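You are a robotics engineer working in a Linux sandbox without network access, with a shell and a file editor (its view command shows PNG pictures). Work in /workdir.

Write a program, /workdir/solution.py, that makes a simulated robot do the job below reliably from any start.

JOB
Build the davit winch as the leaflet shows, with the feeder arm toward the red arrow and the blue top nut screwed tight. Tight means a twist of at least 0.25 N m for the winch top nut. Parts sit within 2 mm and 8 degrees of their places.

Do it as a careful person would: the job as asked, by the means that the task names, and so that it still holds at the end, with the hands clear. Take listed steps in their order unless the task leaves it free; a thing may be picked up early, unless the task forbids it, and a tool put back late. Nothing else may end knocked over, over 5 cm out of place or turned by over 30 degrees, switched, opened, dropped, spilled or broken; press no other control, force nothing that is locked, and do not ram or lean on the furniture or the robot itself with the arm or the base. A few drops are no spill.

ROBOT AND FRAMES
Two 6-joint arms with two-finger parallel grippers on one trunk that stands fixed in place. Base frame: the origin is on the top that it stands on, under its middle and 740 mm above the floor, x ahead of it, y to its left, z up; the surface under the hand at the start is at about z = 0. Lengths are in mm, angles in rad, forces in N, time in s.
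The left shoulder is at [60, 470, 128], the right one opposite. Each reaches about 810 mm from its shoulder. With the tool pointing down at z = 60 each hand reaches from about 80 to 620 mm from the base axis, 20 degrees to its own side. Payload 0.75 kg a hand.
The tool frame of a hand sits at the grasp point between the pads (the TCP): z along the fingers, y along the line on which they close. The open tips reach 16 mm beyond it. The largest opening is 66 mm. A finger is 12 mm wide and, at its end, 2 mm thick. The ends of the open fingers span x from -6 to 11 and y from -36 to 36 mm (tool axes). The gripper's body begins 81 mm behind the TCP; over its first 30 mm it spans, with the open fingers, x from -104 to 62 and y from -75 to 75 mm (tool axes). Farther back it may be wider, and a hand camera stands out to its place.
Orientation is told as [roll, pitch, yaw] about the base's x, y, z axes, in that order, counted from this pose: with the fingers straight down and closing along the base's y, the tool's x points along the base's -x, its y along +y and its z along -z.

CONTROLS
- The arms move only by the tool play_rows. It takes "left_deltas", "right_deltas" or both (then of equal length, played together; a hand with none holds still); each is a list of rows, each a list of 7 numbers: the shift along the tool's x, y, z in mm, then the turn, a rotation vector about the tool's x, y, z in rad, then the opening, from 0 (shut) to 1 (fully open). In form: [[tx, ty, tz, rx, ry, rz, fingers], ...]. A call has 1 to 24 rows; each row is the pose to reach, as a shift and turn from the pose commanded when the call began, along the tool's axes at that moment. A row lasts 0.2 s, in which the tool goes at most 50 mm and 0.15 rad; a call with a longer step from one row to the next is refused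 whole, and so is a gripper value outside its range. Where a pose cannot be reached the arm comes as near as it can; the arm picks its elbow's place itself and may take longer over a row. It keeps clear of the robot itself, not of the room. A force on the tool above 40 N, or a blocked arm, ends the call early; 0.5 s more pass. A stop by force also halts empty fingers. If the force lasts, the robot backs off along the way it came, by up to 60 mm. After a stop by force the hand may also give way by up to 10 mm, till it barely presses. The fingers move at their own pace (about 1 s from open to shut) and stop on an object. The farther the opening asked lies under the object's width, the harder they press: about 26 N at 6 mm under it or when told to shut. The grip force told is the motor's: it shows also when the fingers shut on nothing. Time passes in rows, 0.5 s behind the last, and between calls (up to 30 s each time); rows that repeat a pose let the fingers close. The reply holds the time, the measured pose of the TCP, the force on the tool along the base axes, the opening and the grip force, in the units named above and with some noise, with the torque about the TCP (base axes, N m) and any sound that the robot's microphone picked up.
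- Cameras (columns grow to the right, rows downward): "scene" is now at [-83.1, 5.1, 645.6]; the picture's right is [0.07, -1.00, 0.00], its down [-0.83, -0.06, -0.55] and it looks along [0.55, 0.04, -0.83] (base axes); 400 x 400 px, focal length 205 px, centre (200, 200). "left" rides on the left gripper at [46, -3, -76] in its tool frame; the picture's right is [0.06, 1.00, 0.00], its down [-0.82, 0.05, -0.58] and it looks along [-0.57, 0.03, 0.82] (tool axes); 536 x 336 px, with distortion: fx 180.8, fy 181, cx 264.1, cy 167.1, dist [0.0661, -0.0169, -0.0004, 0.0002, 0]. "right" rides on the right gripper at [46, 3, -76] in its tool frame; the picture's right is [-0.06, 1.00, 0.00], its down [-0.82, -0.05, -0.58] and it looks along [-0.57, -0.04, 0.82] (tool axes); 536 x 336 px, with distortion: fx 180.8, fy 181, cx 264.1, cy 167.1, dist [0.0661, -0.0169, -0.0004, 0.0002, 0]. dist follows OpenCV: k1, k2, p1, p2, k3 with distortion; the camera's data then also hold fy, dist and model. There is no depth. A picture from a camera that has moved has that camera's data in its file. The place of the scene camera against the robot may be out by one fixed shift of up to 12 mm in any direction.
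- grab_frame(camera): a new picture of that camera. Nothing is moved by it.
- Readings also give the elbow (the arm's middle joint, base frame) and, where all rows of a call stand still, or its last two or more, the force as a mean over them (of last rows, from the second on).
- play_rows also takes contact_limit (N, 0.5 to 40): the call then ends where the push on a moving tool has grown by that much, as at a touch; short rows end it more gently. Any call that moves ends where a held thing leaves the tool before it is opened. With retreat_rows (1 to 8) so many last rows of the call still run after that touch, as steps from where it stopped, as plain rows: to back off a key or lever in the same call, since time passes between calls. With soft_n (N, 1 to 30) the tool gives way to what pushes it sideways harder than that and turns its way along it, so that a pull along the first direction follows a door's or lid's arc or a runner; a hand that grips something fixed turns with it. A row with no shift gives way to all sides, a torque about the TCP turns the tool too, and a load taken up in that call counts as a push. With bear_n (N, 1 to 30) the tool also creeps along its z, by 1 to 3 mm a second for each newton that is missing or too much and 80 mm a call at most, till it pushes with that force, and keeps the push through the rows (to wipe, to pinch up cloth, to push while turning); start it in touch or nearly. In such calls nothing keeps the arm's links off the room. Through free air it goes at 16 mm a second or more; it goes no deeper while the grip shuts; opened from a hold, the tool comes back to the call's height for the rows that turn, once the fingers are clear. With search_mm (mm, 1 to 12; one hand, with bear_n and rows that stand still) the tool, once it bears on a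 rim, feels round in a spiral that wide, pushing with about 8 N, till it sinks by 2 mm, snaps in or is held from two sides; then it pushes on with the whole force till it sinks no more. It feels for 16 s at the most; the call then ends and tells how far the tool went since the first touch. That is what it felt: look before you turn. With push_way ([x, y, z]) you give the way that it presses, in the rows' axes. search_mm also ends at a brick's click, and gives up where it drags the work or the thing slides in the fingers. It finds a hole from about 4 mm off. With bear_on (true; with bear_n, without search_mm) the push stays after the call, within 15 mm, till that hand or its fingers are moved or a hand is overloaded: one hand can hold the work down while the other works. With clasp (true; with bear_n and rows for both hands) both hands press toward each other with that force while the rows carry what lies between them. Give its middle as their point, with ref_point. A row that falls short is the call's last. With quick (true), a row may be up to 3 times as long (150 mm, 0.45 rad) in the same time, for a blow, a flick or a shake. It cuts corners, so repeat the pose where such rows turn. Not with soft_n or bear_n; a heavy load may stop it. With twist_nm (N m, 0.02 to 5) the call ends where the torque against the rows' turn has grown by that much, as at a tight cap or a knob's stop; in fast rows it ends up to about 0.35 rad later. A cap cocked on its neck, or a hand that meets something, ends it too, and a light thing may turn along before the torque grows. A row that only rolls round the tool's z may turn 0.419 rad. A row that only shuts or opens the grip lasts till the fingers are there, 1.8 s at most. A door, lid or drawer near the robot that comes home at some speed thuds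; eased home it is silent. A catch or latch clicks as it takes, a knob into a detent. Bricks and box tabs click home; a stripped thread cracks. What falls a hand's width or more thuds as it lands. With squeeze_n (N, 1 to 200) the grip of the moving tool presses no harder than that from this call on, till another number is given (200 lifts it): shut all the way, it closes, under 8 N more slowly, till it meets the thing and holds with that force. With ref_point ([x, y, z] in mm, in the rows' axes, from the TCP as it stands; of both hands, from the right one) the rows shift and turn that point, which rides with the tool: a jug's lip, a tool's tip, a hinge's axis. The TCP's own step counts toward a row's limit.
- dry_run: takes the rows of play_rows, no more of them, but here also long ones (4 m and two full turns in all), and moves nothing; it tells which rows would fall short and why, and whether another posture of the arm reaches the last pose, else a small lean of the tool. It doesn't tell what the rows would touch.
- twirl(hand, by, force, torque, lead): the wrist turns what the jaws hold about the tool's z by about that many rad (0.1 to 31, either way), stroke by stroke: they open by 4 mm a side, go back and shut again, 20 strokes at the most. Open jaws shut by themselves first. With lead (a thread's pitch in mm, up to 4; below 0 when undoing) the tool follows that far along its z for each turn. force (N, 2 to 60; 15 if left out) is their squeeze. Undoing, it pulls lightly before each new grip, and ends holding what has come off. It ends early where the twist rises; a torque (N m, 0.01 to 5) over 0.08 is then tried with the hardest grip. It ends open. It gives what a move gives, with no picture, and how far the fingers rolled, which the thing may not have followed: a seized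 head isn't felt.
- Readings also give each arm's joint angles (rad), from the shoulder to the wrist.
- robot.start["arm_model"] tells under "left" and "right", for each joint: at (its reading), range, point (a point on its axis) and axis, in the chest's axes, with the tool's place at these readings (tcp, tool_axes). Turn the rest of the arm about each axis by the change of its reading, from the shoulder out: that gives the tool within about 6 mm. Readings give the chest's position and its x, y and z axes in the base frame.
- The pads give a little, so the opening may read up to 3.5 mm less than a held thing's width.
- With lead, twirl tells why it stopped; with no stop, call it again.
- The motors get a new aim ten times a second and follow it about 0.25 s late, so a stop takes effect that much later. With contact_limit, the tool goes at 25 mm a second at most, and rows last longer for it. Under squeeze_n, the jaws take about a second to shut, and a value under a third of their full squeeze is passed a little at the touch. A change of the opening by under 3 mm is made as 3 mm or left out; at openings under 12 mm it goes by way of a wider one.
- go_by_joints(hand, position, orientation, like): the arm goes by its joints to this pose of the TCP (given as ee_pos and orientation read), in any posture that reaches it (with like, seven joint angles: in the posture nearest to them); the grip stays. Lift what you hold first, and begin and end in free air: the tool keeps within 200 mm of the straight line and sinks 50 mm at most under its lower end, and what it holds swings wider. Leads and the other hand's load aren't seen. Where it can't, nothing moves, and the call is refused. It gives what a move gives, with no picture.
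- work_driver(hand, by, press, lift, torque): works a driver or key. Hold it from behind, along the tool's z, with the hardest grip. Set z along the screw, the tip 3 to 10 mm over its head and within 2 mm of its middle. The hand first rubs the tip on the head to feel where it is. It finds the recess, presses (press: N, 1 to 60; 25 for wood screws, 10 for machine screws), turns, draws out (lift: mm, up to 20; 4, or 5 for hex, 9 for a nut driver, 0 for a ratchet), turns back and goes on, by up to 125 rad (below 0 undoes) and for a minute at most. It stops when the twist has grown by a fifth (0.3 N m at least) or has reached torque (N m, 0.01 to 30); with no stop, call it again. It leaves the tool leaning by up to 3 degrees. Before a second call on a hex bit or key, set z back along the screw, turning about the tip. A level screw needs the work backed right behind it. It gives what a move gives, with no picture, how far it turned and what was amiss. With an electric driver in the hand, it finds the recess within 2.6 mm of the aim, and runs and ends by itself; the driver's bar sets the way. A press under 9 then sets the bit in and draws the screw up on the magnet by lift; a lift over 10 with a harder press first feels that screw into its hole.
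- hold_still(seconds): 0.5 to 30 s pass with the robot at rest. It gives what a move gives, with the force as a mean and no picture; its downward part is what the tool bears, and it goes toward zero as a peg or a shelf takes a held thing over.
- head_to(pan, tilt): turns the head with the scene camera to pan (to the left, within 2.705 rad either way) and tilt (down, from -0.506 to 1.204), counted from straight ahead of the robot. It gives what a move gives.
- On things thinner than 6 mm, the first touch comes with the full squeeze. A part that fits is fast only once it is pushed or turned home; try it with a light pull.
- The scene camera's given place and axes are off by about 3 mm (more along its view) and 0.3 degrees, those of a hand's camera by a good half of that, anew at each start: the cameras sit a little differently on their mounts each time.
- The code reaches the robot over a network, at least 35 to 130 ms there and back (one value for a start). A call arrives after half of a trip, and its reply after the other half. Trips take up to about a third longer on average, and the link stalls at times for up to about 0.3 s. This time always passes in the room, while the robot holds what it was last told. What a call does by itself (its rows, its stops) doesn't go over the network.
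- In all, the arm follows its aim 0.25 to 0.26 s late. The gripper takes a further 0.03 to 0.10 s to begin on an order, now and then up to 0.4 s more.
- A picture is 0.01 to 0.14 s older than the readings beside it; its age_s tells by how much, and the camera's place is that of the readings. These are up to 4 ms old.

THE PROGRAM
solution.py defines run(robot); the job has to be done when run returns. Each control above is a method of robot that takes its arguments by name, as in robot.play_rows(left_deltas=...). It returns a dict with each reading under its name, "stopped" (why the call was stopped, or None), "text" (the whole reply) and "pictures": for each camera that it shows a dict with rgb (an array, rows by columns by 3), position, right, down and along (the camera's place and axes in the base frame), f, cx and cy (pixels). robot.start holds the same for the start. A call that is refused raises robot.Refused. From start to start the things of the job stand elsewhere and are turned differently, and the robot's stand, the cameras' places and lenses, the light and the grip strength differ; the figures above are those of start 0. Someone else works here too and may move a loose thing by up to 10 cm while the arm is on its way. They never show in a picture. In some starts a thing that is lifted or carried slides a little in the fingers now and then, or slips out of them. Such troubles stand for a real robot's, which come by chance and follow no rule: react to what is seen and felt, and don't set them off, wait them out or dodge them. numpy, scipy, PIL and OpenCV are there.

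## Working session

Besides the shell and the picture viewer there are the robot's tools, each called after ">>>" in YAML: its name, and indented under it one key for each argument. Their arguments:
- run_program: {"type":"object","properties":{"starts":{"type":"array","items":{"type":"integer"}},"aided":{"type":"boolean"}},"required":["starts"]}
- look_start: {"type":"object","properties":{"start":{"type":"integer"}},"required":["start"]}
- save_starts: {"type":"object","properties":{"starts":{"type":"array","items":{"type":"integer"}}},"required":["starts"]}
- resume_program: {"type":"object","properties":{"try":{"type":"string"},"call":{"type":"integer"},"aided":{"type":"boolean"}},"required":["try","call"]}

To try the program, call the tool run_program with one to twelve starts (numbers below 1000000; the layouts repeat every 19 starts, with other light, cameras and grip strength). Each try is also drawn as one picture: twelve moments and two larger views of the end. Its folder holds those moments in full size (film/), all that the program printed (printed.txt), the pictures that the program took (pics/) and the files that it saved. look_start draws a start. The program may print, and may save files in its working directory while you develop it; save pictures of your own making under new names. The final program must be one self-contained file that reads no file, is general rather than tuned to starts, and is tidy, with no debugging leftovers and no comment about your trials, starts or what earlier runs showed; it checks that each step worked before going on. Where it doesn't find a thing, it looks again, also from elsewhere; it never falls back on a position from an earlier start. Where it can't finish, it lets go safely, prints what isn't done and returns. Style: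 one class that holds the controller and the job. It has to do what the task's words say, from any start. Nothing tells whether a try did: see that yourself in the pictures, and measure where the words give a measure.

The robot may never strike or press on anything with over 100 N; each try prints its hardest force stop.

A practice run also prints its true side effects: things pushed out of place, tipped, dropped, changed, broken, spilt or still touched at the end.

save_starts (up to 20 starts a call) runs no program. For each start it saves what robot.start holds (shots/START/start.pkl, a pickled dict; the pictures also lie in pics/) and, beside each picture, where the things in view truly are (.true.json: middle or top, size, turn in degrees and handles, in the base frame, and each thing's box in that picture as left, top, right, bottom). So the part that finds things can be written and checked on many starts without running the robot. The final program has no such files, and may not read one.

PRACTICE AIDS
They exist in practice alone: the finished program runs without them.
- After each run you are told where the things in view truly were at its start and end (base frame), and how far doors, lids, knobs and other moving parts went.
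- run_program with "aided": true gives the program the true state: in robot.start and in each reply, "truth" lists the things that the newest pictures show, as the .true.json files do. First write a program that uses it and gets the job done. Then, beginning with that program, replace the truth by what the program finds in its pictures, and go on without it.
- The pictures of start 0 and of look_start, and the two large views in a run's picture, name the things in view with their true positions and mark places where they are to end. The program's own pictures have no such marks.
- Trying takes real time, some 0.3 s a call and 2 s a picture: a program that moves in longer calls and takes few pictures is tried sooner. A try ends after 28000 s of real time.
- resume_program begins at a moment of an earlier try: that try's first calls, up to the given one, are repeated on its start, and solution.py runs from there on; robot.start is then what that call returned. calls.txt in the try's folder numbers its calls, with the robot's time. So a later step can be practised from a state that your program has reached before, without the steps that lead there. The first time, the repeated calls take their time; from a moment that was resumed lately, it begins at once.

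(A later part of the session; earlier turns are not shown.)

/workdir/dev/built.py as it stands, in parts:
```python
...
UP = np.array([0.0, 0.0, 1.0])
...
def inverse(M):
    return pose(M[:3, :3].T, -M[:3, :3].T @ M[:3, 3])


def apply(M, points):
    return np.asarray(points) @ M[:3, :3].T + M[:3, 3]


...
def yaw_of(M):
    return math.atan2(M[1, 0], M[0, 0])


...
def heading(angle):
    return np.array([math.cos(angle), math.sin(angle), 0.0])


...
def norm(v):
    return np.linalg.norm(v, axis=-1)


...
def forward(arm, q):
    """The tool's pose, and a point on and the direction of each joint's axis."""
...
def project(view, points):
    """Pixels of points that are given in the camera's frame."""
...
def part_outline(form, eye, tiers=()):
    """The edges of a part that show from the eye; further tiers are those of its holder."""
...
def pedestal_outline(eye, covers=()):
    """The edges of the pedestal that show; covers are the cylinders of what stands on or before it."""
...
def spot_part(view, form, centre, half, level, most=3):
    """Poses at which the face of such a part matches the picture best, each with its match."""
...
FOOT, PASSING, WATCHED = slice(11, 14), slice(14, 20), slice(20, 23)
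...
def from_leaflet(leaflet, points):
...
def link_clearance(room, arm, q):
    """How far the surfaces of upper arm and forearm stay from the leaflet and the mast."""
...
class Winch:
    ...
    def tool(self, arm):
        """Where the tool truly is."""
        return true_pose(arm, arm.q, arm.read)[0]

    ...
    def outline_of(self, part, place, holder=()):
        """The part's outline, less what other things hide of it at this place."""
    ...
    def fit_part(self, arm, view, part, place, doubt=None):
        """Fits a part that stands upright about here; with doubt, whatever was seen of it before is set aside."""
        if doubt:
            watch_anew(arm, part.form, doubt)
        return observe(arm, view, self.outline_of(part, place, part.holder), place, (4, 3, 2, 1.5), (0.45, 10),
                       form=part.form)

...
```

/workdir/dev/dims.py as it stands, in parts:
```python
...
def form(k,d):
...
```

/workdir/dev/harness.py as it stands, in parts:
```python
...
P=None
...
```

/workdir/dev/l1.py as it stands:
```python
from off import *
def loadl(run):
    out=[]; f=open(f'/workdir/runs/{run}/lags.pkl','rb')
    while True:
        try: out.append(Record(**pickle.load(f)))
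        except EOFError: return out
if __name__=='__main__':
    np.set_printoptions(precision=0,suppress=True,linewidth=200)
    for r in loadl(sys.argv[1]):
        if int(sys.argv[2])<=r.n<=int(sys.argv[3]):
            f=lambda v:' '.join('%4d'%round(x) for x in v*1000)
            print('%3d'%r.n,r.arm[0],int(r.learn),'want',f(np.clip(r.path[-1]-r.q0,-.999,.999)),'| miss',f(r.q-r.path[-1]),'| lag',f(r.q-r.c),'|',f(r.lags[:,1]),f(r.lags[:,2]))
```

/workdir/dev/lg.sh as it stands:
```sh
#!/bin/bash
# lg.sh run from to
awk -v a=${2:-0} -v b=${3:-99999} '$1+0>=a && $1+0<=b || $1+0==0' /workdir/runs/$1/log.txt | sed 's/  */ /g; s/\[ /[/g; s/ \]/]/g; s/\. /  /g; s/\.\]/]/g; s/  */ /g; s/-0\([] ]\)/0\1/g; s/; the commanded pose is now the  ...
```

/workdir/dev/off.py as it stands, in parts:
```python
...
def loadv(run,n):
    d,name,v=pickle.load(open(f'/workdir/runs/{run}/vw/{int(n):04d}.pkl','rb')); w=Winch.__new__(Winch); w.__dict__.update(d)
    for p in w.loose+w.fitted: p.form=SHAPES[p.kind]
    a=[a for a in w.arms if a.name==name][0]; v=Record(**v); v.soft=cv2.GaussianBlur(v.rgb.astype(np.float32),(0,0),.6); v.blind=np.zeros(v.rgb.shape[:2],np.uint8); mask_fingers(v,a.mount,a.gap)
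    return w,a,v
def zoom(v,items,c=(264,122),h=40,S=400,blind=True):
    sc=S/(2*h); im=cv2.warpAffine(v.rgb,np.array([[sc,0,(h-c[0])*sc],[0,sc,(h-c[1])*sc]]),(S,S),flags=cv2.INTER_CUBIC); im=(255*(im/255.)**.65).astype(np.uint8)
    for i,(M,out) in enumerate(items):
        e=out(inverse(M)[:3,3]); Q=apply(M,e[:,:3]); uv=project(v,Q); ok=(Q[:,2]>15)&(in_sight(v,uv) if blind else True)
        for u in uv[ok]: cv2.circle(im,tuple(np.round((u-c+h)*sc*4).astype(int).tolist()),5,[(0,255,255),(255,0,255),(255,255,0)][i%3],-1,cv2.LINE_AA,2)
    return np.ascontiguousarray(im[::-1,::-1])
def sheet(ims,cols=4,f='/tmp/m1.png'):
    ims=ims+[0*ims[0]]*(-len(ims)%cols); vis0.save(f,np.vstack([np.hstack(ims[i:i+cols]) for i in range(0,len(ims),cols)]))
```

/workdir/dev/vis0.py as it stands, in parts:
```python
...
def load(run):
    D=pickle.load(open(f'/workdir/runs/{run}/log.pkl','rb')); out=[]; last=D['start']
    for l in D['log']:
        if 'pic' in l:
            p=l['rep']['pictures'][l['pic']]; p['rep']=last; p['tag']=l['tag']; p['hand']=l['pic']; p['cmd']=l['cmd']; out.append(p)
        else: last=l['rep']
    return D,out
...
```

View /workdir/runs/014_start4/film.png

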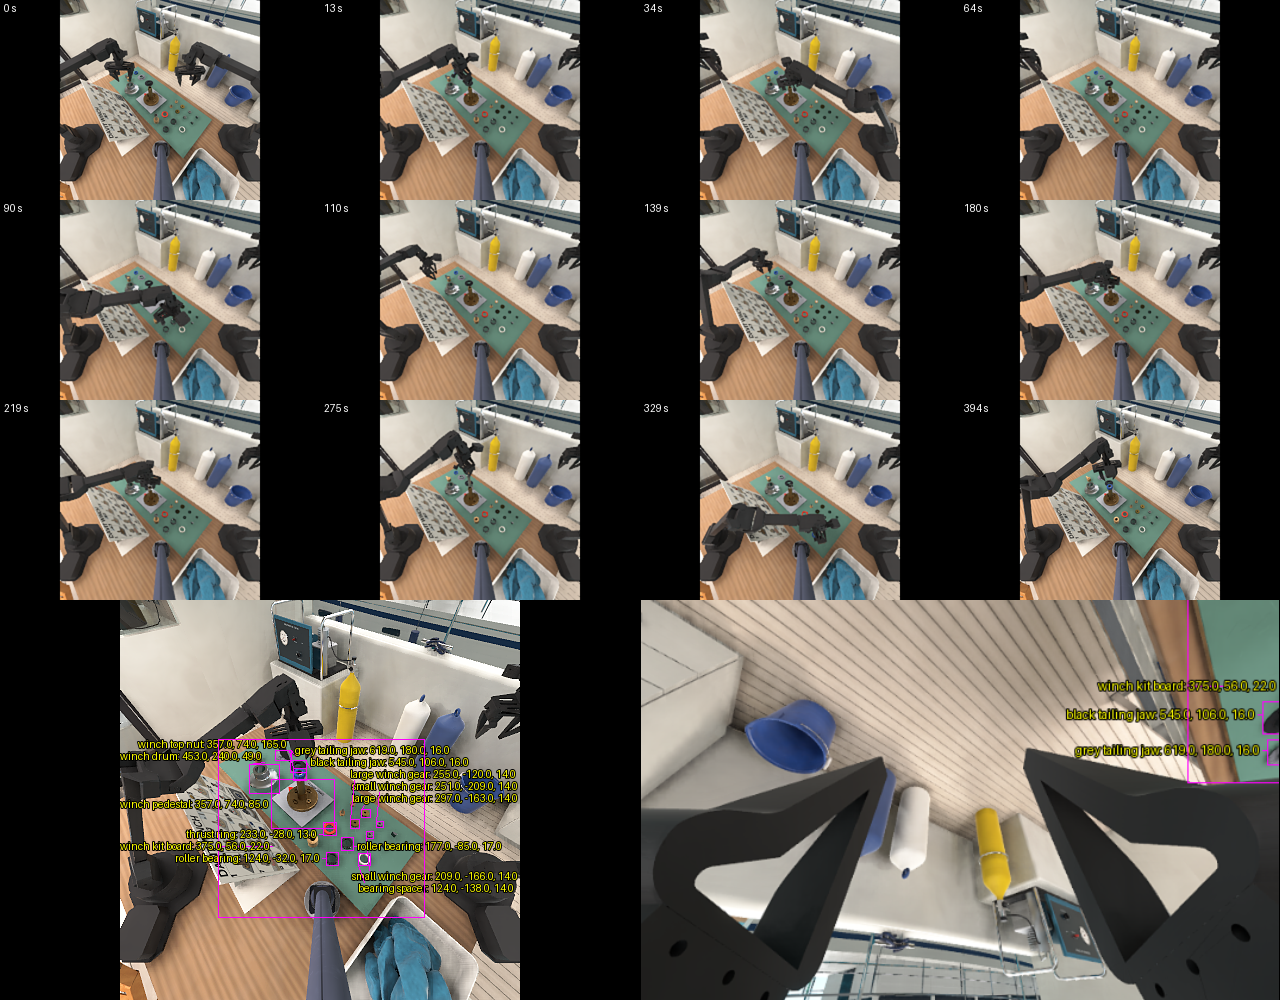

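```bash
cd /workdir; W=200 dev/lg.sh 014_start4 0 75 | grep -v 'found\|travel left \[\|left ped\|right ped' | head -60
```

```text
 2 8 travel right [390 -480 300] miss [-1.7 -0.6 -1.4]
 9 22 CAL left [-7 -1 3 -7 38 8 -1 1 3 0 0] [17.2 -3.7 0.4] ped [361.7 67.7] 44.6 leaflet [197 271]
 11 31 travel right [340 21 222] miss [-1.1 0.3 -0.6]
 13 34 travel right [315 46 222] miss [-0.1 0.9 0.1]
 15 38 travel right [380 -9 211] miss [-0.6 0.3 -2.2]
 16 38 CAL right [-15 -11 11 20 26 -59 3 3 4 4 0] [6 -3.4 1.8] ped [361.7 67.7] 44.6 leaflet [197 271]
 19 43 travel right [278 -223 163] miss [-0.9 1.6 3.9]
 21 53 travel right [278 -72 163] miss [0.4 0.5 2.8]
 23 64 travel right [390 -480 300] miss [-1.1 -1 -0.4]
 45 132 SNAP 15
 45 132 PLAN feeder arm left cost 0.1 tilt 10.0 yaw -5.4 -5.4 to [362 68 142] 0.7s
 47 139 part 0.74/97 odd 0.6 at [587 282] 45.7 moved [0.9 -1.1] arm [0 -0.1 -0.1] | ped none 0.00
 48 141 straight z 71.2 miss [0.8 1.2 1.1] [-0.1 0.3 0.1] F [1.3, 0.5, 4.3]
 48 141 nudge z 59.4 miss [0.7 1.2 1.1] [-0.1 0.3 0.1]
 49 141 part 0.76/100 odd 0.7 at [586.8 282.2] 45.9 moved [-0.2 0.1] arm [0 -0.1 -0.1] | ped none 0.00
 50 143 nudge z 48.3 miss [-0.4 1.4 0] [-0.1 0.3 0]
 51 143 part 0.81/112 odd 1.7 at [586.8 282.3] 45.8 moved [0 0.2] arm [-0.2 -0.2 0] | ped none 0.00
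 52 144 nudge z 44.3 miss [0.1 0.9 -2.3] [-0.2 -0.2 0.1]
 53 144 part 0.75/106 odd 1.5 at [586.9 282.4] 45.7 moved [0.1 0] arm [-0.2 0.1 -0.1] | ped none 0.00
 54 147 gap 0 -> 41.7 33.0
 55 148 straight z 68.5 miss [-0.9 0.2 -4.6] [0.4 0.7 -0.3] F [6.9, -2.8, -6.8]
 56 148 watch ['0.70/61', '0.81/70'] dgrip [0 0 -0.3] [0 0 0] off [310.7 -3.9 49.2] [0.9 0.1 0.9] | ped none 0.00
 58 152 watch ['0.75/65', '0.78/66'] dgrip [0 0 0] [0 0 0] off [1.7 -0.4 42.7] [-0.2 -0.3 0.2] | ped 0.86/188 odd 0.7 d [-0.2 0.2 -0.1]
 59 154 lower 171.0 -> 172.6 [1.3 -0.2] [-0.1 -0.2 0.3] F [8 -12 3]
 60 154 watch ['0.71/61', '0.71/60'] dgrip [0 0 0] [0 0 0] off [1 0 30.7] [-0.1 -0.1 0.3] | ped 0.90/193 odd 0.9 d [0.2 0.1 -0.2]
 61 156 lower 166.5 -> 167.2 [0.1 -0.3] [-0.2 0.2 0] F [8 -13 3]
 62 156 watch ['0.74/64', '0.74/63'] dgrip [0 0 0] [0 0 0] off [-0.1 -0.3 25.5] [-0.1 0.3 -0.1] | ped 0.88/188 odd 1.7 d [-0.4 0.1 0]
 63 157 lower 163.0 -> 162.5 [-0.1 0.8] [-0.1 0.2 -0.2] F [8 -13 2]
 64 157 watch ['0.72/63', '0.82/71'] dgrip [0 0 0] [0 0 0] off [-0.2 0.4 20.7] [-0.1 0.3 -0.2] | ped 0.89/189 odd 0.5 d [0.1 0 0.1]
 65 160 lower 156.0 -> 154.5 [0.1 0.9] [-0.3 -0.1 -0.1] F [3 -5 -2]
 66 160 watch ['0.30/25', '0.72/57'] dgrip [-1.5 0 1] [0 5.8 -3.2] off [0.7 -0.6 12] [3.8 4.2 3] | ped 0.86/182 odd 1.0 d [0.2 0.1 -0.3]
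 67 162 lower 148.0 -> 152.4 [1.3 0] [-0.7 0.1 -0.1] F [6 -12 4]
 68 162 watch ['0.70/56', '0.64/51'] dgrip [0 0 0] [0 0 0] off [1 -0.1 10.8] [-0.8 0.1 -0.2] | ped 0.87/183 odd 0.5 d [0.2 0 0.2]
 69 180  {'bear_n': 5,  'search_mm': 3} | stopped: None | 
 70 181  {'contact_limit': 0.5} |  2 (left hand): the force on the tool changed by as much as was asked; the commanded pose now lies on the row's line, as far along as the tool got | 
 70 181 FELT [0.4 1 -0.9] level 152.0 F [-1.0, 1.0, -1.1]
 71 181 watch ['0.64/51', '0.69/54'] dgrip [0 0 0] [0 0 0] off [1.2 -0.6 10.2] [-2.6 0.7 -1.4] | ped 0.88/182 odd 0.8 d [-0.2 -0.1 -0.2]
 72 183 straight z 179.1 miss [0.8 1.1 2.2] [-0.6 0 0] F [-5.8, 11.7, -4.5]
 73 183 watch ['0.65/52', '0.75/59'] dgrip [0 0 0] [0 0 0] off [0.5 0 23.9] [-0.4 0.5 0] | ped 0.87/187 odd 0.4 d [0 0.1 0.2]
 74 185 lower 163.0 -> 166.8 [-1.3 0.6] [-0.1 0.7 -0.5] F [-5 8 -3]
 75 185 watch ['0.64/51', '0.63/49'] dgrip [0 0 0] [0 0 0] off [-1.7 0.5 25.2] [-0.2 0.7 -0.5] | ped 0.90/196 odd 0.4 d [0.1 0 -0.1]
```

```bash
cd /workdir/dev; cat > z1.py <<'E'
from off import *
# z1.py run h n1 n2 ...   raw and overlay zooms of in-hand views
run=sys.argv[1]; h=int(sys.argv[2]); ims=[[],[]]
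for n in sys.argv[3:]:
    w,a,v=loadv(run,n); cam=w.tool(a)@a.mount
    items=[(inverse(cam)@w.pedestal,lambda e:pedestal_outline(e))]
    if a.held:
        M=inverse(a.mount)@a.grip@a.illusion; items.append((M,lambda e:part_outline(a.held.form,e))); c=project(v,M[:3,3]+M[:3,2]*a.held.form.height/2)
    else: c=np.array([264,122.])
    ims[0].append(zoom(v,[],c,h,420)); ims[1].append(zoom(v,items,c,h,420))
sheet(ims[0]+ims[1],len(ims[0]))
E
python3 z1.py 014_start4 70 64 68 81
```

```text
(no output)
```

View /tmp/m1.png

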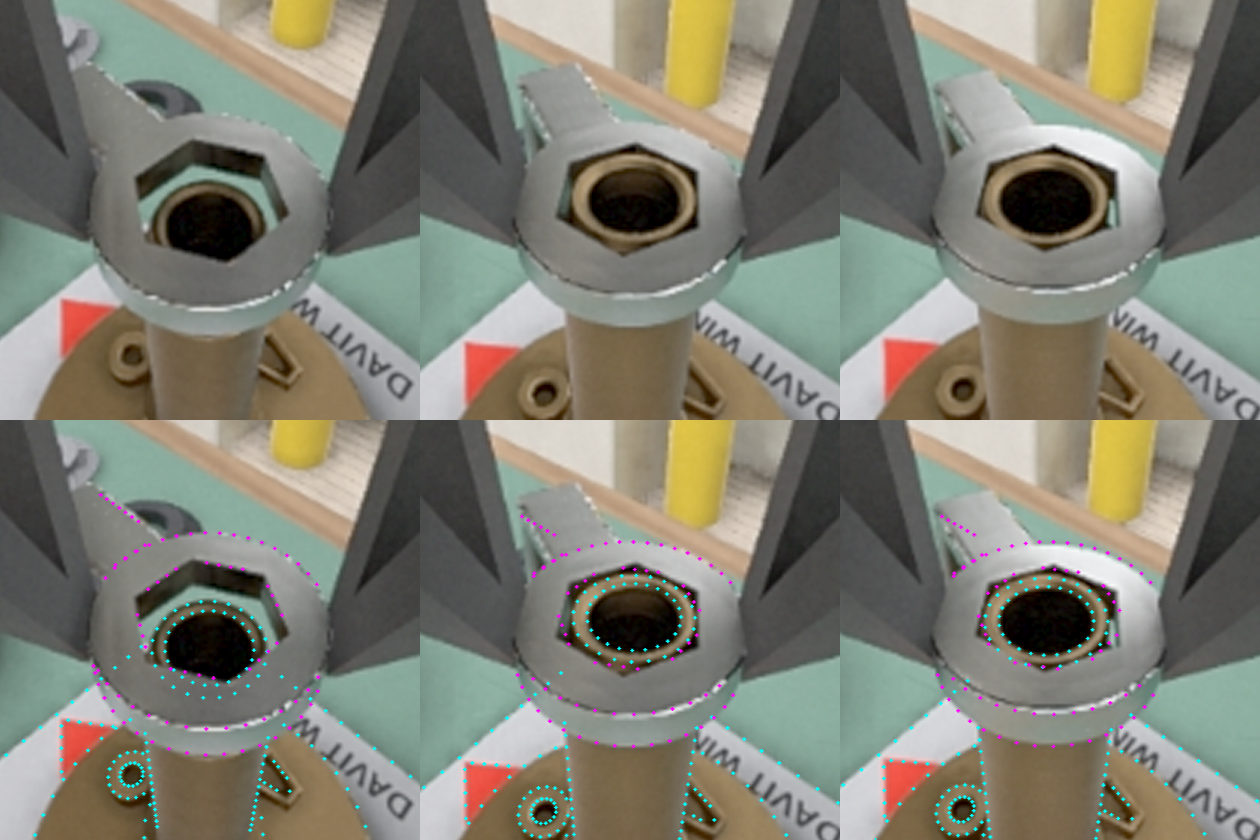

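```bash
cd /workdir/dev; W=220 ./lg.sh 014_start4 164 180 | grep -v ' part 0'; cat > z2.py <<'E'
from off import *
import json
for n in (166,168,170,172,174):
    try: w,a,v=loadv('014_start4',n)
    except Exception as e: continue
    room=w.room(); q=a.q
    sh,el,wr=forward(a,q)[1][1:4]+a.errors[FOOT]
    corner=sh+a.upper*math.cos(a.bend)*(math.sin(q[1])*heading(q[0])+math.cos(q[1])*UP)
    sh_=np.linspace(.05,1,24)[:,None]; P=np.vstack([x+sh_*(y-x) for x,y in((sh,corner),(el,wr))]); d=from_leaflet(room.leaflet,P); i=d.argmin()
    print(n,q,'corner',corner,'el',el,'link',link_clearance(room,a,q),i,P[i],apply(inverse(room.leaflet),P[i]))
print(w.leaflet[:2,3],np.degrees(yaw_of(w.leaflet)),w.pedestal[:2,3],a.errors[FOOT])
for s in range(17):
    for f in glob.glob(f'/workdir/shots/{s}/pics/*scene*.true.json'):
        T=json.load(open(f)); T=T if isinstance(T,list) else T.get('things',T)
        for t in T:
            if 'leaflet' in t['name']: print(s,{k:v for k,v in t.items() if k not in('name','box')})
E
python3 z2.py
```

```text
 164 320 PUT top nut ('1.00', array([-0.6, 0.6, 0])) ped none 0.00
 164 320 PLAN top nut left cost 2.8 tilt 0.0 yaw -79.5 -49.5 to [362 68 159] 0.5s
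 165 325 travel left [93 -93 78] miss [8.3 -1.9 8]
 166 325 part 1.00/73 odd 0.7 at [92.9 -92.9] -105.1 moved [0 -0.2] arm [0 0 0.3] | ped none 0.00
 167 327 straight z 46.5 miss [5 -0.1 5.9] [-0.6 -0.3 0.6] F [0.8, 9.9, 5.7]
 167 327 nudge z 35.0 miss [5.1 -0.2 5.9] [-0.6 -0.3 0.6]
 168 327 part 1.00/73 odd 0.6 at [92.9 -92.8] -105.1 moved [0.1 0.1] arm [-0.1 0 0.3] | ped none 0.00
 169 329 nudge z 20.0 miss [2.9 -0.8 6.9] [-1 0 0.3]
 171 331 nudge z 16.0 miss [1.1 -2.2 7.2] [-1.4 0.4 -0.3]
 172 331 part 1.00/73 odd 0.8 at [93 -92.9] -105.2 moved [0 0] arm [-0.1 0.1 0] | ped none 0.00
 173 333  {} |  4 (left hand): the force on the tool passed its limit at 40 N (the readings are from after the stop) | the left upper arm leant on something, up to 38 N
 173 333 nudge z 21.0 miss [-0.9 -2.8 12.8] [-1.3 0.4 0.2]
 174 333 part 1.00/73 odd 0.4 at [93 -92.9] -105.1 moved [0 0] arm [0.1 0 0] | ped none 0.00
 175 335 nudge z 16.0 miss [1.7 -1.2 2.6] [-1.7 -0.2 0]
 177 336 nudge z 15.7 miss [2.5 -0.1 1.4] [-1.5 -0.4 0.2]
 178 336 part 1.00/73 odd 1.1 at [93 -92.9] -105.1 moved [0 0] arm [0.1 -0.2 0.2] | ped none 0.00
 179 338 nudge z 15.7 miss [-1 0.2 0.6] [-1.6 0.6 0]
 180 338 part 1.00/73 odd 0.7 at [93 -92.9] -105.1 moved [0 0] arm [-0.2 0 0] | ped none 0.00
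166 [-1.53  0.81  0.78  0.03  1.49 -0.17] corner [ 84.4  250.2  335.26] el [ 86.16 208.98 292.25] link 6.7591306807696725 18 [ 82.49 294.87 292.36] [-75.41  89.66 292.36]
168 [-1.53  0.82  0.87  0.01  1.4  -0.17] corner [ 84.57 247.5  332.39] el [ 86.31 206.85 288.86] link 6.848552695272858 19 [ 83.01 283.68 298.55] [-81.95  80.57 298.55]
170 [-1.53  0.82  0.91  0.01  1.35 -0.17] corner [ 84.33 246.55 331.3 ] el [ 86.   206.11 287.56] link 6.201066910994825 19 [ 82.83 282.9  297.64] [-82.57  80.07 297.64]
172 [-1.53  0.83  0.92 -0.    1.33 -0.16] corner [ 84.25 245.88 330.53] el [ 85.89 205.59 286.66] link 5.635308732927065 19 [ 82.77 282.35 296.99] [-82.97  79.67 296.99]
174 [-1.53  0.82  0.89 -0.    1.37 -0.17] corner [ 83.57 246.54 331.24] el [ 85.08 206.11 287.49] link 4.548591213399035 19 [ 82.21 282.91 297.58] [-83.06  80.46 297.58]
[197.28 271.41] 38.384980825043 [361.73  67.69] [15.24 -3.36 -0.46]
3 {'centre': [144.0, 246.0, 133.0], 'size': [420.0, 193.0, 265.0], 'yaw': 47.0, 'tilt': 0, 'foot_top_z': [0.0, 265.0]}
5 {'centre': [169.0, 272.0, 133.0], 'size': [420.0, 193.0, 265.0], 'yaw': 41.0, 'tilt': 0, 'foot_top_z': [0.0, 265.0]}
9 {'centre': [160.0, 233.0, 133.0], 'size': [420.0, 193.0, 265.0], 'yaw': 46.0, 'tilt': 0, 'foot_top_z': [0.0, 265.0]}
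13 {'centre': [178.0, 251.0, 133.0], 'size': [420.0, 193.0, 265.0], 'yaw': 43.0, 'tilt': 0, 'foot_top_z': [0.0, 265.0]}
16 {'centre': [158.0, 258.0, 133.0], 'size': [420.0, 193.0, 265.0], 'yaw': 40.0, 'tilt': 0, 'foot_top_z': [0.0, 265.0]}
```

```bash
cd /workdir/dev; cat p1.py; W=200 ./lg.sh 014_start3 30 36;  W=200 ./lg.sh 014_start3 236 243; W=200 ./lg.sh 014_start0 217 222; W=200 ./lg.sh 014_start8 26 30; grep -h CAL ../runs/014*/log.txt | grep right | cut -c1-200
```

```text
from off import *
from built import *
from t4 import TRUE
class R: pass
def mk(n):
    r=R(); r.start=pickle.load(open(f'/workdir/shots/{n}/start.pkl','rb')); w=Winch(r)
    v=make_view(r.start['pictures']['scene']); M,m=spot_pedestal(v,(350,0),300,np.radians([45])); w.mat=spot_mat(v,M); L,_=spot_leaflet(v,w.mat); w.leaflet=shifted(L,PED[:3,3]-M[:3,3]); w.pedestal=PED; w.floor=MAT
    for k,x,y in TRUE:
        k='jaw' if 'jaw' in k else k; f=SHAPES[k]; w.loose.append(Record(kind=k,form=f,holder=f.holder,shade=0,place=upright([x,y,f.rests],math.pi/4)))
    return w
if __name__=='__main__':
  for n in map(int,sys.argv[1:]):
    w=mk(n); print(n,w.leaflet[:2,3])
    for st in STEPS:
        t=time.time(); part=[p for p in w.loose if p.kind==st.kind][0]; f=part.form; room=w.room(part); goal=PED@st.seat
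        A=hold_costs(room,w.arms,f,part.place,20,12); B=hold_costs(room,w.arms,f,goal,st.gates[0]-st.seat[2,3],5); l=best_leg(f,w.arms,A,B)
        print('%-11s'%st.kind,'%.1f'%l.cost,l.arm.name[0],np.degrees([l.tilt,wrap(l.hold.yaw+math.pi/4),wrap(l.hold.yaw+l.turn+yaw_of(goal))]).round(),'from',*A.min(2).round(1),'to',*B.min(2).round(1),'%.1f'%(time.time()-t))
        w.loose.remove(part) if 0 else w.loose.pop([p is part for p in w.loose].index(True)); part.place=goal; w.fitted.append(part)
 30 86 travel left [256 114 167] miss [-0.8 0.3 0.5]
 31 86 left ped 0.91/223 odd 0.9 d [-0.4 -0.5 -0.3]
 31 86 found thrust ring [238.6 -28.3] -0.0 1.90 -0.12
 31 86 found spacer [128.3 -138.1] -0.0 1.79 0.82
 31 86 found top nut [682.6 240.7] 14.8 1.72 -0.04
 31 86 found pawl [171.4 -209] 44.5 1.74 -0.61
 31 86 found bearing [181.6 -84.9] 0.0 1.59 -0.56
 31 86 found bearing [128.9 -32.1] -0.0 1.55 -0.52
 31 86 found pawl [213.9 -251.1] 46.4 1.66 -0.54
 31 86 found large gear [259.4 -120.7] -0.0 1.54 -0.08
 31 86 found axle [302.1 -78.1] -0.0 1.66 -0.04
 31 86 found jaw [548 106.6] -0.0 1.38 -0.64
 31 86 found axle [344.5 -120.6] 0.0 1.63 0.23
 31 86 found feeder arm [583.2 290.5] 48.0 1.42 -0.11
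 31 86 found small gear [213 -166.9] 12.4 1.53 0.55
 31 86 found jaw [623 180.5] 0.0 1.30 0.22
 31 86 found drum [458.9 240.8] -0.0 1.30 -0.03
 31 86 found large gear [302.3 -163.1] 0.2 1.40 -0.41
 31 86 found spindle [187.1 30.6] 0.0 1.44 0.06
 31 86 found small gear [256.2 -209.1] 12.0 1.39 -0.10
 31 86 SNAP 00
 31 86 PLAN pawl right cost 5.0 tilt 36.0 yaw 31.0 31.5 to [337 100 36] 0.3s
 32 92 travel left [390 480 300] miss [-1.6 0.7 -1.9]
 33 95 travel right [165 -214 85] miss [2.8 -1.7 0.5]
 34 95 FAIL 0 Setback('the part is not where it was')
 35 98 gap 31.4 -> 31.4 0.0
 36 99 straight z 115.6 miss [-1.9 -3.4 -4.3] [-0.7 -0.4 0.4] F [-0.4, 0.7, -6.8]
 36 99 SNAP 01
 36 99 PLAN pawl right cost 0.1 tilt 10.0 yaw 32.9 122.9 to [180 -138 9] 4.3s
 236 384 part 0.90/54 odd 0.4 at [256 -208.6] 11.9 moved [-0.1 -0.1] arm [0 0 0] | ped 0.79/106 odd 0.3 d [0.1 -0.1 -0.1]
 237 386 nudge z 19.9 miss [7.1 0 10.9] [1.2 -1.1 -0.3]
 238 386 part 0.85/51 odd 1.4 at [256.2 -208.7] 11.9 moved [0.1 -0.2] arm [-0.1 0.1 0.1] | ped 0.79/93 odd 1.7 d [-0.1 0.2 0]
 239 388 nudge z 15.9 miss [12.6 -1.7 8.2] [1.2 -1.1 -2.4]
 240 388 part 0.94/49 odd 1.8 at [256 -208.6] 12.1 moved [-0.2 0.1] arm [0.2 -0.1 0] | ped 0.72/79 odd 1.4 d [0.2 -0.3 -0.2]
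 241 390 nudge z 20.9 miss [-2 1.1 -0.8] [1.2 2 0.9]
 242 390 FAIL 6 Setback('the part is not where it was')
 243 392 gap 44.5 -> 43.4 0.0
 217 339 PUT jaw ('0.57', array([1.6, -1.7, 0])) ped 0.74/50 odd 0.6 d [0.2 -0.1 -0.1]
 217 339 SNAP 14
 217 339 PLAN jaw left cost 1.5 tilt 36.0 yaw -40.0 -64.4 to [359 86 128] 0.9s
 218 343 travel left [617 198 80] miss [-1.7 -3.1 -0.5]
 219 343 part 0.48/76 odd 0.6 at [619.8 194.7] -0.0 moved [-0.9 -0.1] arm [-0.1 0.1 -0.3] | ped none 0.00
 220 345 straight z 48.0 miss [-1.8 -1.6 -0.4] [-0.2 0.5 0] F [2.2, 0.2, 4.3]
 220 345 nudge z 37.0 miss [-1.9 -1.6 -0.5] [-0.2 0.5 0]
 221 345 FAIL 14 Setback('the part is not where it was')
 222 347 gap 66 -> 65.8 0.2
 26 73 travel left [388 259 165] miss [1.7 2.1 -5.5]
 27 73 left ped 0.88/143 odd 1.6 d [2.3 0.1 0]
 27 73 found spacer [121.6 -132.3] -0.0 1.74 0.68
 27 73 found top nut [676 246.3] 15.4 1.73 -0.05
 27 73 found thrust ring [232.5 -22.9] 0.0 1.69 -0.17
 27 73 found bearing [175.8 -79.3] -0.0 1.71 -0.56
 27 73 found pawl [165.1 -202.9] 46.9 1.77 -0.50
 27 73 found feeder arm [577.1 295.5] 46.5 1.48 -0.19
 27 73 found bearing [122.1 -26] -0.0 1.48 -0.53
 27 73 found axle [296.1 -72.8] 0.0 1.64 0.00
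 27 73 found jaw [541.8 110.6] -0.0 1.38 -0.71
 27 73 found axle [338.7 -115.6] 0.0 1.61 0.07
 27 73 found drum [452.3 246.1] -0.0 1.32 -0.16
 27 73 found jaw [616.4 185.3] 0.0 1.30 0.15
 27 73 found small gear [250 -203.4] 12.0 1.46 0.02
 27 73 found pawl [207.7 -245.5] 45.0 1.49 -0.29
 27 73 found spindle [180.9 36] 0.0 1.45 0.10
 27 73 found small gear [207.6 -160.8] 12.1 1.37 -0.28
 27 73 found large gear [253.3 -114.9] -0.1 1.25 -0.59
 27 73 found large gear [295.7 -157.6] -0.2 1.23 -0.29
 27 73 SNAP 08
 27 73 PLAN thrust ring left cost 0.9 tilt 20.0 yaw -20.0 -55.1 to [356 79 67] 3.1s
 28 82 travel left [231 -23 74] miss [1.2 2 -6.5]
 29 82 FAIL 8 Setback('the part is not where it was')
 30 83 gap 66 -> 66.0 0.1
  16   39 CAL right [ 21.  -2.  -4. -39. -41.  15.   1.  -1.   6.  -1.  -0.] [-3.9 12.7 -0.2] ped [358.5  85.6] 45.6 leaflet [191. 272.]
 131  236    CALL play_rows {'bear_n': 5, 'push_way': [0.43, -0.04, 0.9], 'search_mm': 3} | stopped: stopped in row 3 (right hand): it sank and bears again, or is held from two sides; the commanded po
  16   36 CAL right [ 13.  -0.   2. -49.  -4.  59.   1.   0.   3.  -0.  -0.] [-8.   5.   0.1] ped [351.2  75. ] 45.2 leaflet [142. 250.]
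  16   38 CAL right [  4.  -3.   1.  -3. -21. -59.  -2.   1.   5.  -1.   0.] [-4.4  2.7 -0.7] ped [354.3  76.2] 45.2 leaflet [202. 296.]
  16   36 CAL right [-5.  0.  1. 15.  4. 20.  0.  0.  3. -0. -0.] [6.1 0.5 0.9] ped [362.9  74.3] 45.0 leaflet [146. 246.]
  16   38 CAL right [-15. -11.  11.  20.  26. -59.   3.   3.   4.   4.   0.] [ 6.  -3.4  1.8] ped [361.7  67.7] 44.6 leaflet [197. 271.]
  16   37 CAL right [-16.  -3.   2.  54. -44. -84.  -1.   0.   1.  -4.   0.] [-7.9  3.1  0.9] ped [356.2  79.4] 44.9 leaflet [149. 249.]
```

```bash
cd /workdir/dev; W=200 ./lg.sh 014_start3 228 236; cat > z3.py <<'E'
from off import *
# z3.py run:n:kind ...  view of a loose part with the expected outline, and what spot_part says
ims=[[],[]]
for arg in sys.argv[1:]:
    run,n,kind=arg.split(':'); w,a,v=loadv(run,n); kind=kind.replace('_',' '); v.camera=w.tool(a)@a.mount
    p=min([p for p in w.loose if p.kind==kind],key=lambda p:norm(p.place[:3,3]-w.tool(a)[:3,3]))
    for hit in spot_part(v,p.form,p.place[:2,3],20,p.place[2,3],2):
        f=w.fit_part(a,v,p,hit.place,2.5); print(arg,(hit.place-p.place)[:2,3],'%.2f'%hit.match,hit.colour,f and (f.support,f.count))
    M=inverse(v.camera)@p.place; c=project(v,M[:3,3]); h=90
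    ims[0].append(zoom(v,[],c,h,420)); ims[1].append(zoom(v,[(M,w.outline_of(p,p.place,p.holder))],c,h,420))
sheet(ims[0]+ims[1],len(ims[0]))
E
python3 z3.py 014_start3:34:pawl 014_start3:242:small_gear 014_start0:221:jaw
```

```text
 229 373 watch ['0.85/35', '0.85/35'] dgrip [0 0 0] [0 0 0] off [0.3 -0.7 0.2] [-0.2 0 -0.2] | ped 0.84/93 odd 0.4 d [0 0 0]
 230 374 gap 38 -> 37.9 0.1
 231 376 straight z 88.9 miss [-0.9 -0.2 -6] [-0.6 0.6 0.1] F [0.4, 1.6, -6.3]
 232 376 PUT large gear ('0.74', array([0.2, -0.6, 0])) ped 0.86/108 odd 0.2 d [0 0 0]
 232 376 SNAP 06
 232 376 PLAN small gear right cost 0.0 tilt 10.0 yaw 64.9 64.9 to [128 -86 9] 2.2s
 233 382 travel right [257 -208 76] miss [0.5 2.2 6]
 234 382 part 0.80/48 odd 0.3 at [256.1 -208.5] 12.0 moved [-0.1 0.6] arm [0 0 0] | ped 0.87/135 odd 0.5 d [0.2 -0.2 -0.1]
 235 384 straight z 43.7 miss [1.6 0.4 3] [0.6 -0.3 0] F [-0.7, 1.9, 4.9]
 235 384 nudge z 31.9 miss [1.7 0.5 3] [0.6 -0.3 0]
 236 384 part 0.90/54 odd 0.4 at [256 -208.6] 11.9 moved [-0.1 -0.1] arm [0 0 0] | ped 0.79/106 odd 0.3 d [0.1 -0.1 -0.1]
014_start0:221:jaw [0. 0.] 0.62 [0.01 0.29 0.16] None
```

View /tmp/m1.png

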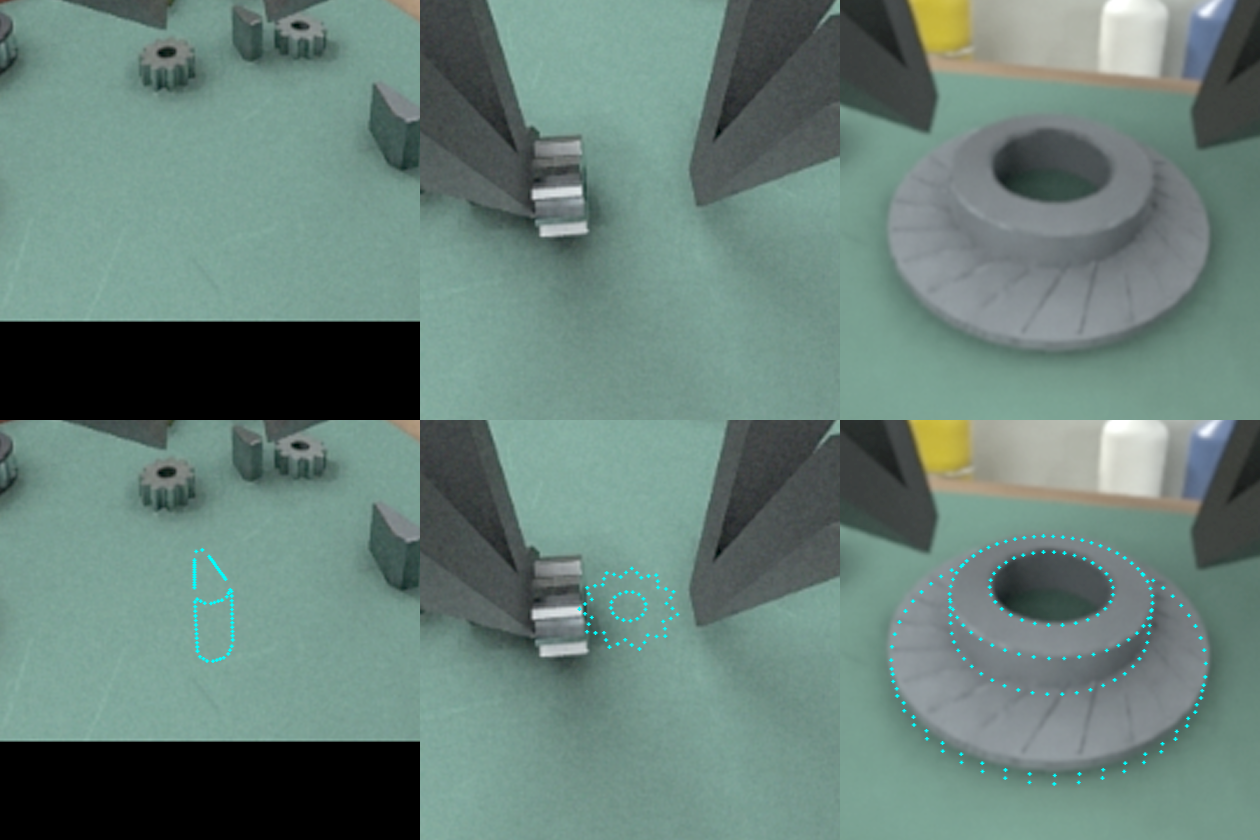

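```bash
cd /workdir/dev; python3 l1.py 014_start3 225 245; grep -n "^ *23[5-9]" ../runs/014_start3/log.txt | cut -c1-250; python3 z1.py 014_start3 160 236 238 240
```

```text
225 r 0 want    0    7   27    0  -39    0 | miss    0    4  -11    1   10   -1 | lag    1    5  -15   -9   20    2 |   21    2    9   -4
227 r 0 want    0    6   25    0  -36    0 | miss    0   -1   -6   -2    6    2 | lag    2    0  -11  -11   15    4 |   21    2    9   -4
231 r 1 want    0  -30  -36   -2   67    2 | miss   -1   12   -4    7    6   -5 | lag   -1   33    5    2    7   -8 |   21    2    9   -4
233 r 1 want -165 -619  861   21   65 -191 | miss    2  -15   -3    1    0   -1 | lag    4   12   -8  -12    9    6 |   27    2    7   -4
235 r 1 want    0   85   51    5 -117   -6 | miss   -6   -9    0    6   -3   -9 | lag   -4   -7   -6   -7    7   -3 |   21    2    7   -6
237 r 1 want    0   36   17    8  -41   -6 | miss  -11  -27   -8  -12    7    3 | lag  -15  -29  -14  -25   16    7 |   21   -3    7   -6
239 r 1 want   22   35   12    0  -15    9 | miss  -38  -13  -10   -3   -9   14 | lag  -40  -22  -20  -28    2   10 |   21   -9    7  -10
241 r 1 want    0    6    0   85   30 -115 | miss   10    2    3   -8   -4   12 | lag  -30  -13  -17  -21   -2   16 |   21  -15    7  -15
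244 r 1 want    0  -69  -42  -15  110   20 | miss   35   -7    1    1   -2   -5 | lag   -3   15    8   -4    0   -6 |   21  -15    7  -15
245 r 1 want  395   61  -90 -538  146  999 | miss    4   13    3   -3    2    6 | lag   -1   -2   10   -8    3    3 |   18  -15    7  -15
266: 235  384    straight z 43.7 miss [1.6 0.4 3. ] [ 0.6 -0.3 -0. ] F [-0.7, 1.9, 4.9]
267: 235  384    nudge z 31.9 miss [1.7 0.5 3. ] [ 0.6 -0.3 -0. ]
268: 236  384    part 0.90/54 odd 0.4 at [ 256.  -208.6] 11.9 moved [-0.1 -0.1] arm [0. 0. 0.] | ped 0.79/106 odd 0.3 d [ 0.1 -0.1 -0.1]
269: 237  386    nudge z 19.9 miss [ 7.1 -0.  10.9] [ 1.2 -1.1 -0.3]
270: 238  386    part 0.85/51 odd 1.4 at [ 256.2 -208.7] 11.9 moved [ 0.1 -0.2] arm [-0.1  0.1  0.1] | ped 0.79/93 odd 1.7 d [-0.1  0.2  0. ]
271: 239  388    nudge z 15.9 miss [12.6 -1.7  8.2] [ 1.2 -1.1 -2.4]
```

View /tmp/m1.png

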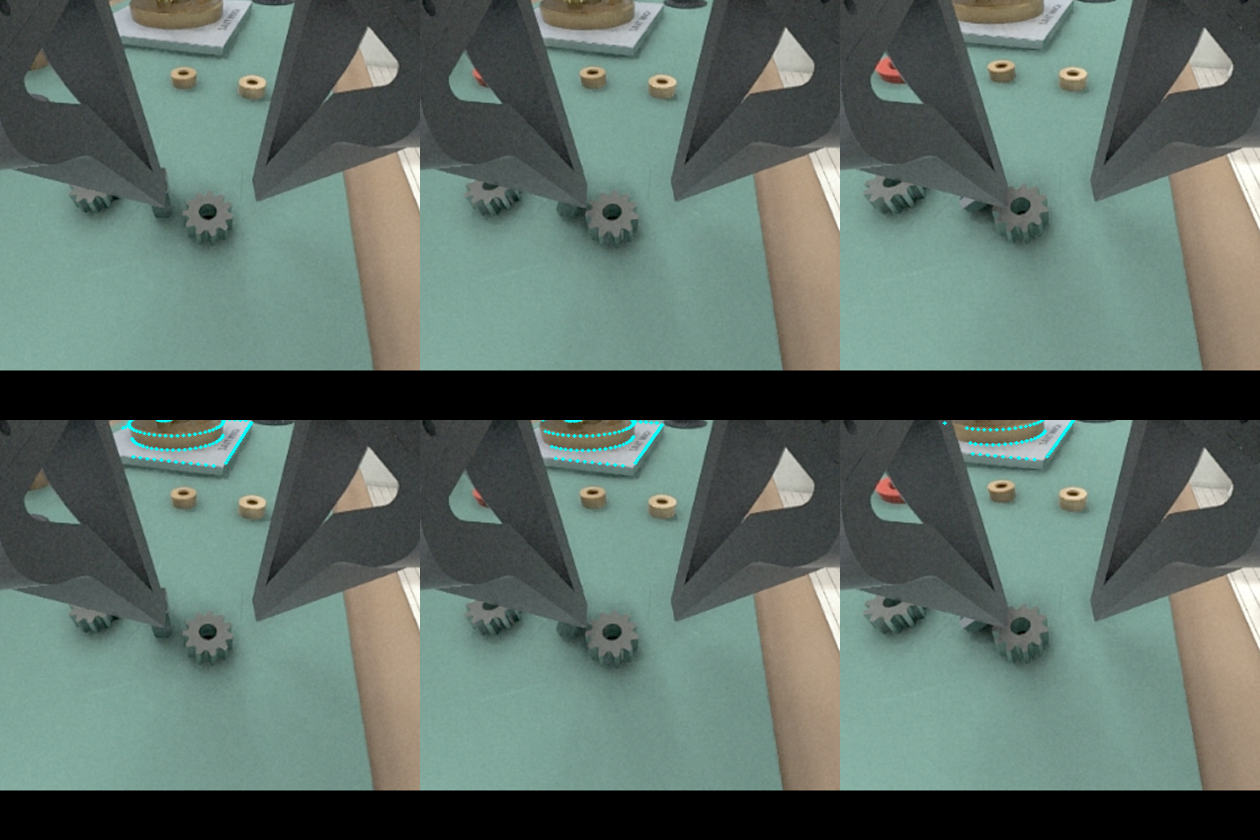

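```bash
cd /workdir/dev; python3 l1.py 014_start4 57 135 | cut -c1-125; python3 l1.py 014_start14 76 92 | cut -c1-125
```

```text
 57 l 1 want -641 -230  -81   81  353 -607 | miss    0    0    6   10   -6   -6 | lag   -1   25   -2    5    2    0 |   25   
 59 l 1 want    0    0   45   -7  -41   -3 | miss    1   -2   -1    3    0   -2 | lag    0   22   -6    9    6    3 |   25   
 61 l 1 want    0    0   20   -4  -21    2 | miss    0    0   -3   -1    2   -1 | lag    0   22   -9    5    9   -5 |   25   
 63 l 1 want    0    0   15    0  -13    0 | miss    0   -2    4    0   -3    1 | lag   -1   20   -3    6    4   -4 |   25   
 65 l 0 want    0    0   23    2  -25   -5 | miss   -2    0    6    5   -4   -4 | lag   -3   19    1    2    3    1 |   25   
 67 l 0 want  -37  -45  104   87 -109   -5 | miss    1   -8   -1    2   -1   -4 | lag    0   16   -6    0    6    1 |   25   
 72 l 0 want   -5   34  -96   -3  112   -3 | miss    5   -9    7   -6   -9    3 | lag    4  -10   14    0  -11    8 |   25   
 74 l 0 want    0    6    0   -2    0    5 | miss   -2   -3  -10   -6   11    6 | lag    2   -4    3    0    0    1 |   25   
 76 l 0 want    0   18    0    9    3  -11 | miss    0   -5    2   -4   -2    0 | lag    2   -6    5   -6   -4    5 |   25   
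 78 l 0 want    0    0   17    3  -21   -2 | miss    1    3   -2    3   -2   -6 | lag    3   -3   -7    1    4   -1 |   25   
 80 l 0 want    0    0   22   -2  -18    0 | miss    1   -3   -9    0    3    2 | lag    4   -6  -15    6    9    0 |   25   
 85 l 0 want  -24   17  -62   48   77  -86 | miss    4  -10    9   -1   -7    0 | lag    3  -11   15   -4   -9    5 |   25   
 87 l 0 want    0    8   -4   -6    0    6 | miss    0   -7    2   -6    4   -1 | lag    3   -8    8    0   -5   -5 |   25   
 89 l 0 want    0   16   -4    5    0   -3 | miss    0   -5    0   -2    2   -4 | lag    3   -7    6   -5   -4    1 |   25   
 91 l 0 want    0   12    0    3    0    0 | miss    0   -6   -2   -3    3    1 | lag    3   -7    4   -5   -1    2 |   25   
 93 l 0 want    0    0   38    6  -44   -6 | miss   -1   -5   -3    2   -2   -1 | lag    2  -12   -8   -1    5    4 |   25   
 95 l 0 want   -2   -2  -37    1   44    7 | miss    2   -3    0   -1    1   -1 | lag    1   22    6   -3   -1   -5 |   25   
 97 l 0 want    0    0    6   -2   -9    2 | miss    0   -7    6   -5   -7    0 | lag    1   15    1    1    0   -4 |   25   
 99 l 0 want    0    0   19    8  -21   -2 | miss    0   -1    5   -1   -7   -6 | lag    1   14    0   -3   -1   -1 |   25   
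101 l 0 want    0    0    8    0   -7    3 | miss    1   -1    6    1  -11    3 | lag    2   13    0   -2   -5   -1 |   25   
103 l 0 want    0   11    0    0    5   -7 | miss    0  -12    2    0   -7   -4 | lag    3  -13    3   -2   -9    1 |   25   
108 l 0 want  -10   13  -63    8   79  -14 | miss    6   -4    0   -1    0    1 | lag    5   -5    6   -3   -2    6 |   25   
111 l 1 want    0   -2  -97   -4   97   23 | miss   -4   -9    4    0   -4    1 | lag    1   16   10    6   -6   -4 |   25   
112 l 1 want -280  -94  294 -239 -192  984 | miss    1  -13    4    4   -2    3 | lag    1   12   -1   10    4   -1 |   25   
114 l 1 want   -1   35   74   -4  -97   -2 | miss   -2   -9   -1    8   -6  -11 | lag   -2  -10   -5   15    0   -6 |   19   
116 l 1 want    0   19   35    0  -40    4 | miss    1   -7    6   -2   -9   -2 | lag   -1  -13    2   13   -4   -6 |   19   
118 l 1 want    1   12    0    0   -3    6 | miss   -1   -4    2   -5   -8    2 | lag    1  -13    4    8   -5   -2 |   19   
120 l 1 want    3    4    0    0    7    4 | miss   -4    0    2   -1   -1    4 | lag   -1  -11    6    7   -4    0 |   19  -
123 l 1 want    0  -39 -113    1  152   -2 | miss    0   -3   10   -1   -4   -6 | lag   -2   16   18   10   -7   -1 |   19  -
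125 l 1 want  377  193 -730    2  524  -51 | miss    0    4    3    0   -6    2 | lag    2   21    2   -2   -3   -2 |   17  -
127 l 1 want    0  -34  101    3  -70    0 | miss    0    7  -12   -3    8    0 | lag    2   26  -12   -5   10   -2 |   19  -
129 l 1 want    0  -12   35    3  -27    0 | miss    0    1   -5   -3    7    0 | lag    2   24  -10   -5   11   -2 |   23  -
131 l 1 want    0    0   13    2  -15    0 | miss    0   -4    0   -3    2    2 | lag    2   20   -8   -6    7    0 |   24  -
133 l 0 want    0    0   24    0  -10    0 | miss   -1   -4    7    3   -7   -1 | lag    1   16   -1   -2   -2   -1 |   24  -
135 l 0 want    3  -24  288  -10 -252    5 | miss    3   -4    3   -2   -4    3 | lag    6   19   -5    5    1    0 |   24  -
 76 l 1 want    6    0   22   -9  -19    8 | miss   -7    0    0    7   -1   -3 | lag   -5   22   -6   12    6   -6 |   27   
 78 l 1 want    3    0   12    0   -7    0 | miss   -2   -3    0   -3   -4    4 | lag   -1   18   -5    9    2   -2 |   27   
 80 l 0 want    4    0   29    0  -18   -2 | miss   -3   -2  -11   -8    3   -3 | lag   -1   17  -16    1    9    2 |   27   
 85 l 0 want    0    3    0    0    7    8 | miss    0  -11   14    1  -23    3 | lag    0  -17   14    1  -27    1 |   27   
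 89 l 1 want    0   -1  -82    1   83   -2 | miss   -3  -23   20    2  -20    0 | lag   -2    4   30    1  -25    4 |   27   
 92 l 1 want    0   11 -117    0  106   -3 | miss    0  -12   22    0  -22    3 | lag   -1  -18   38    0  -29    7 |   27   
```

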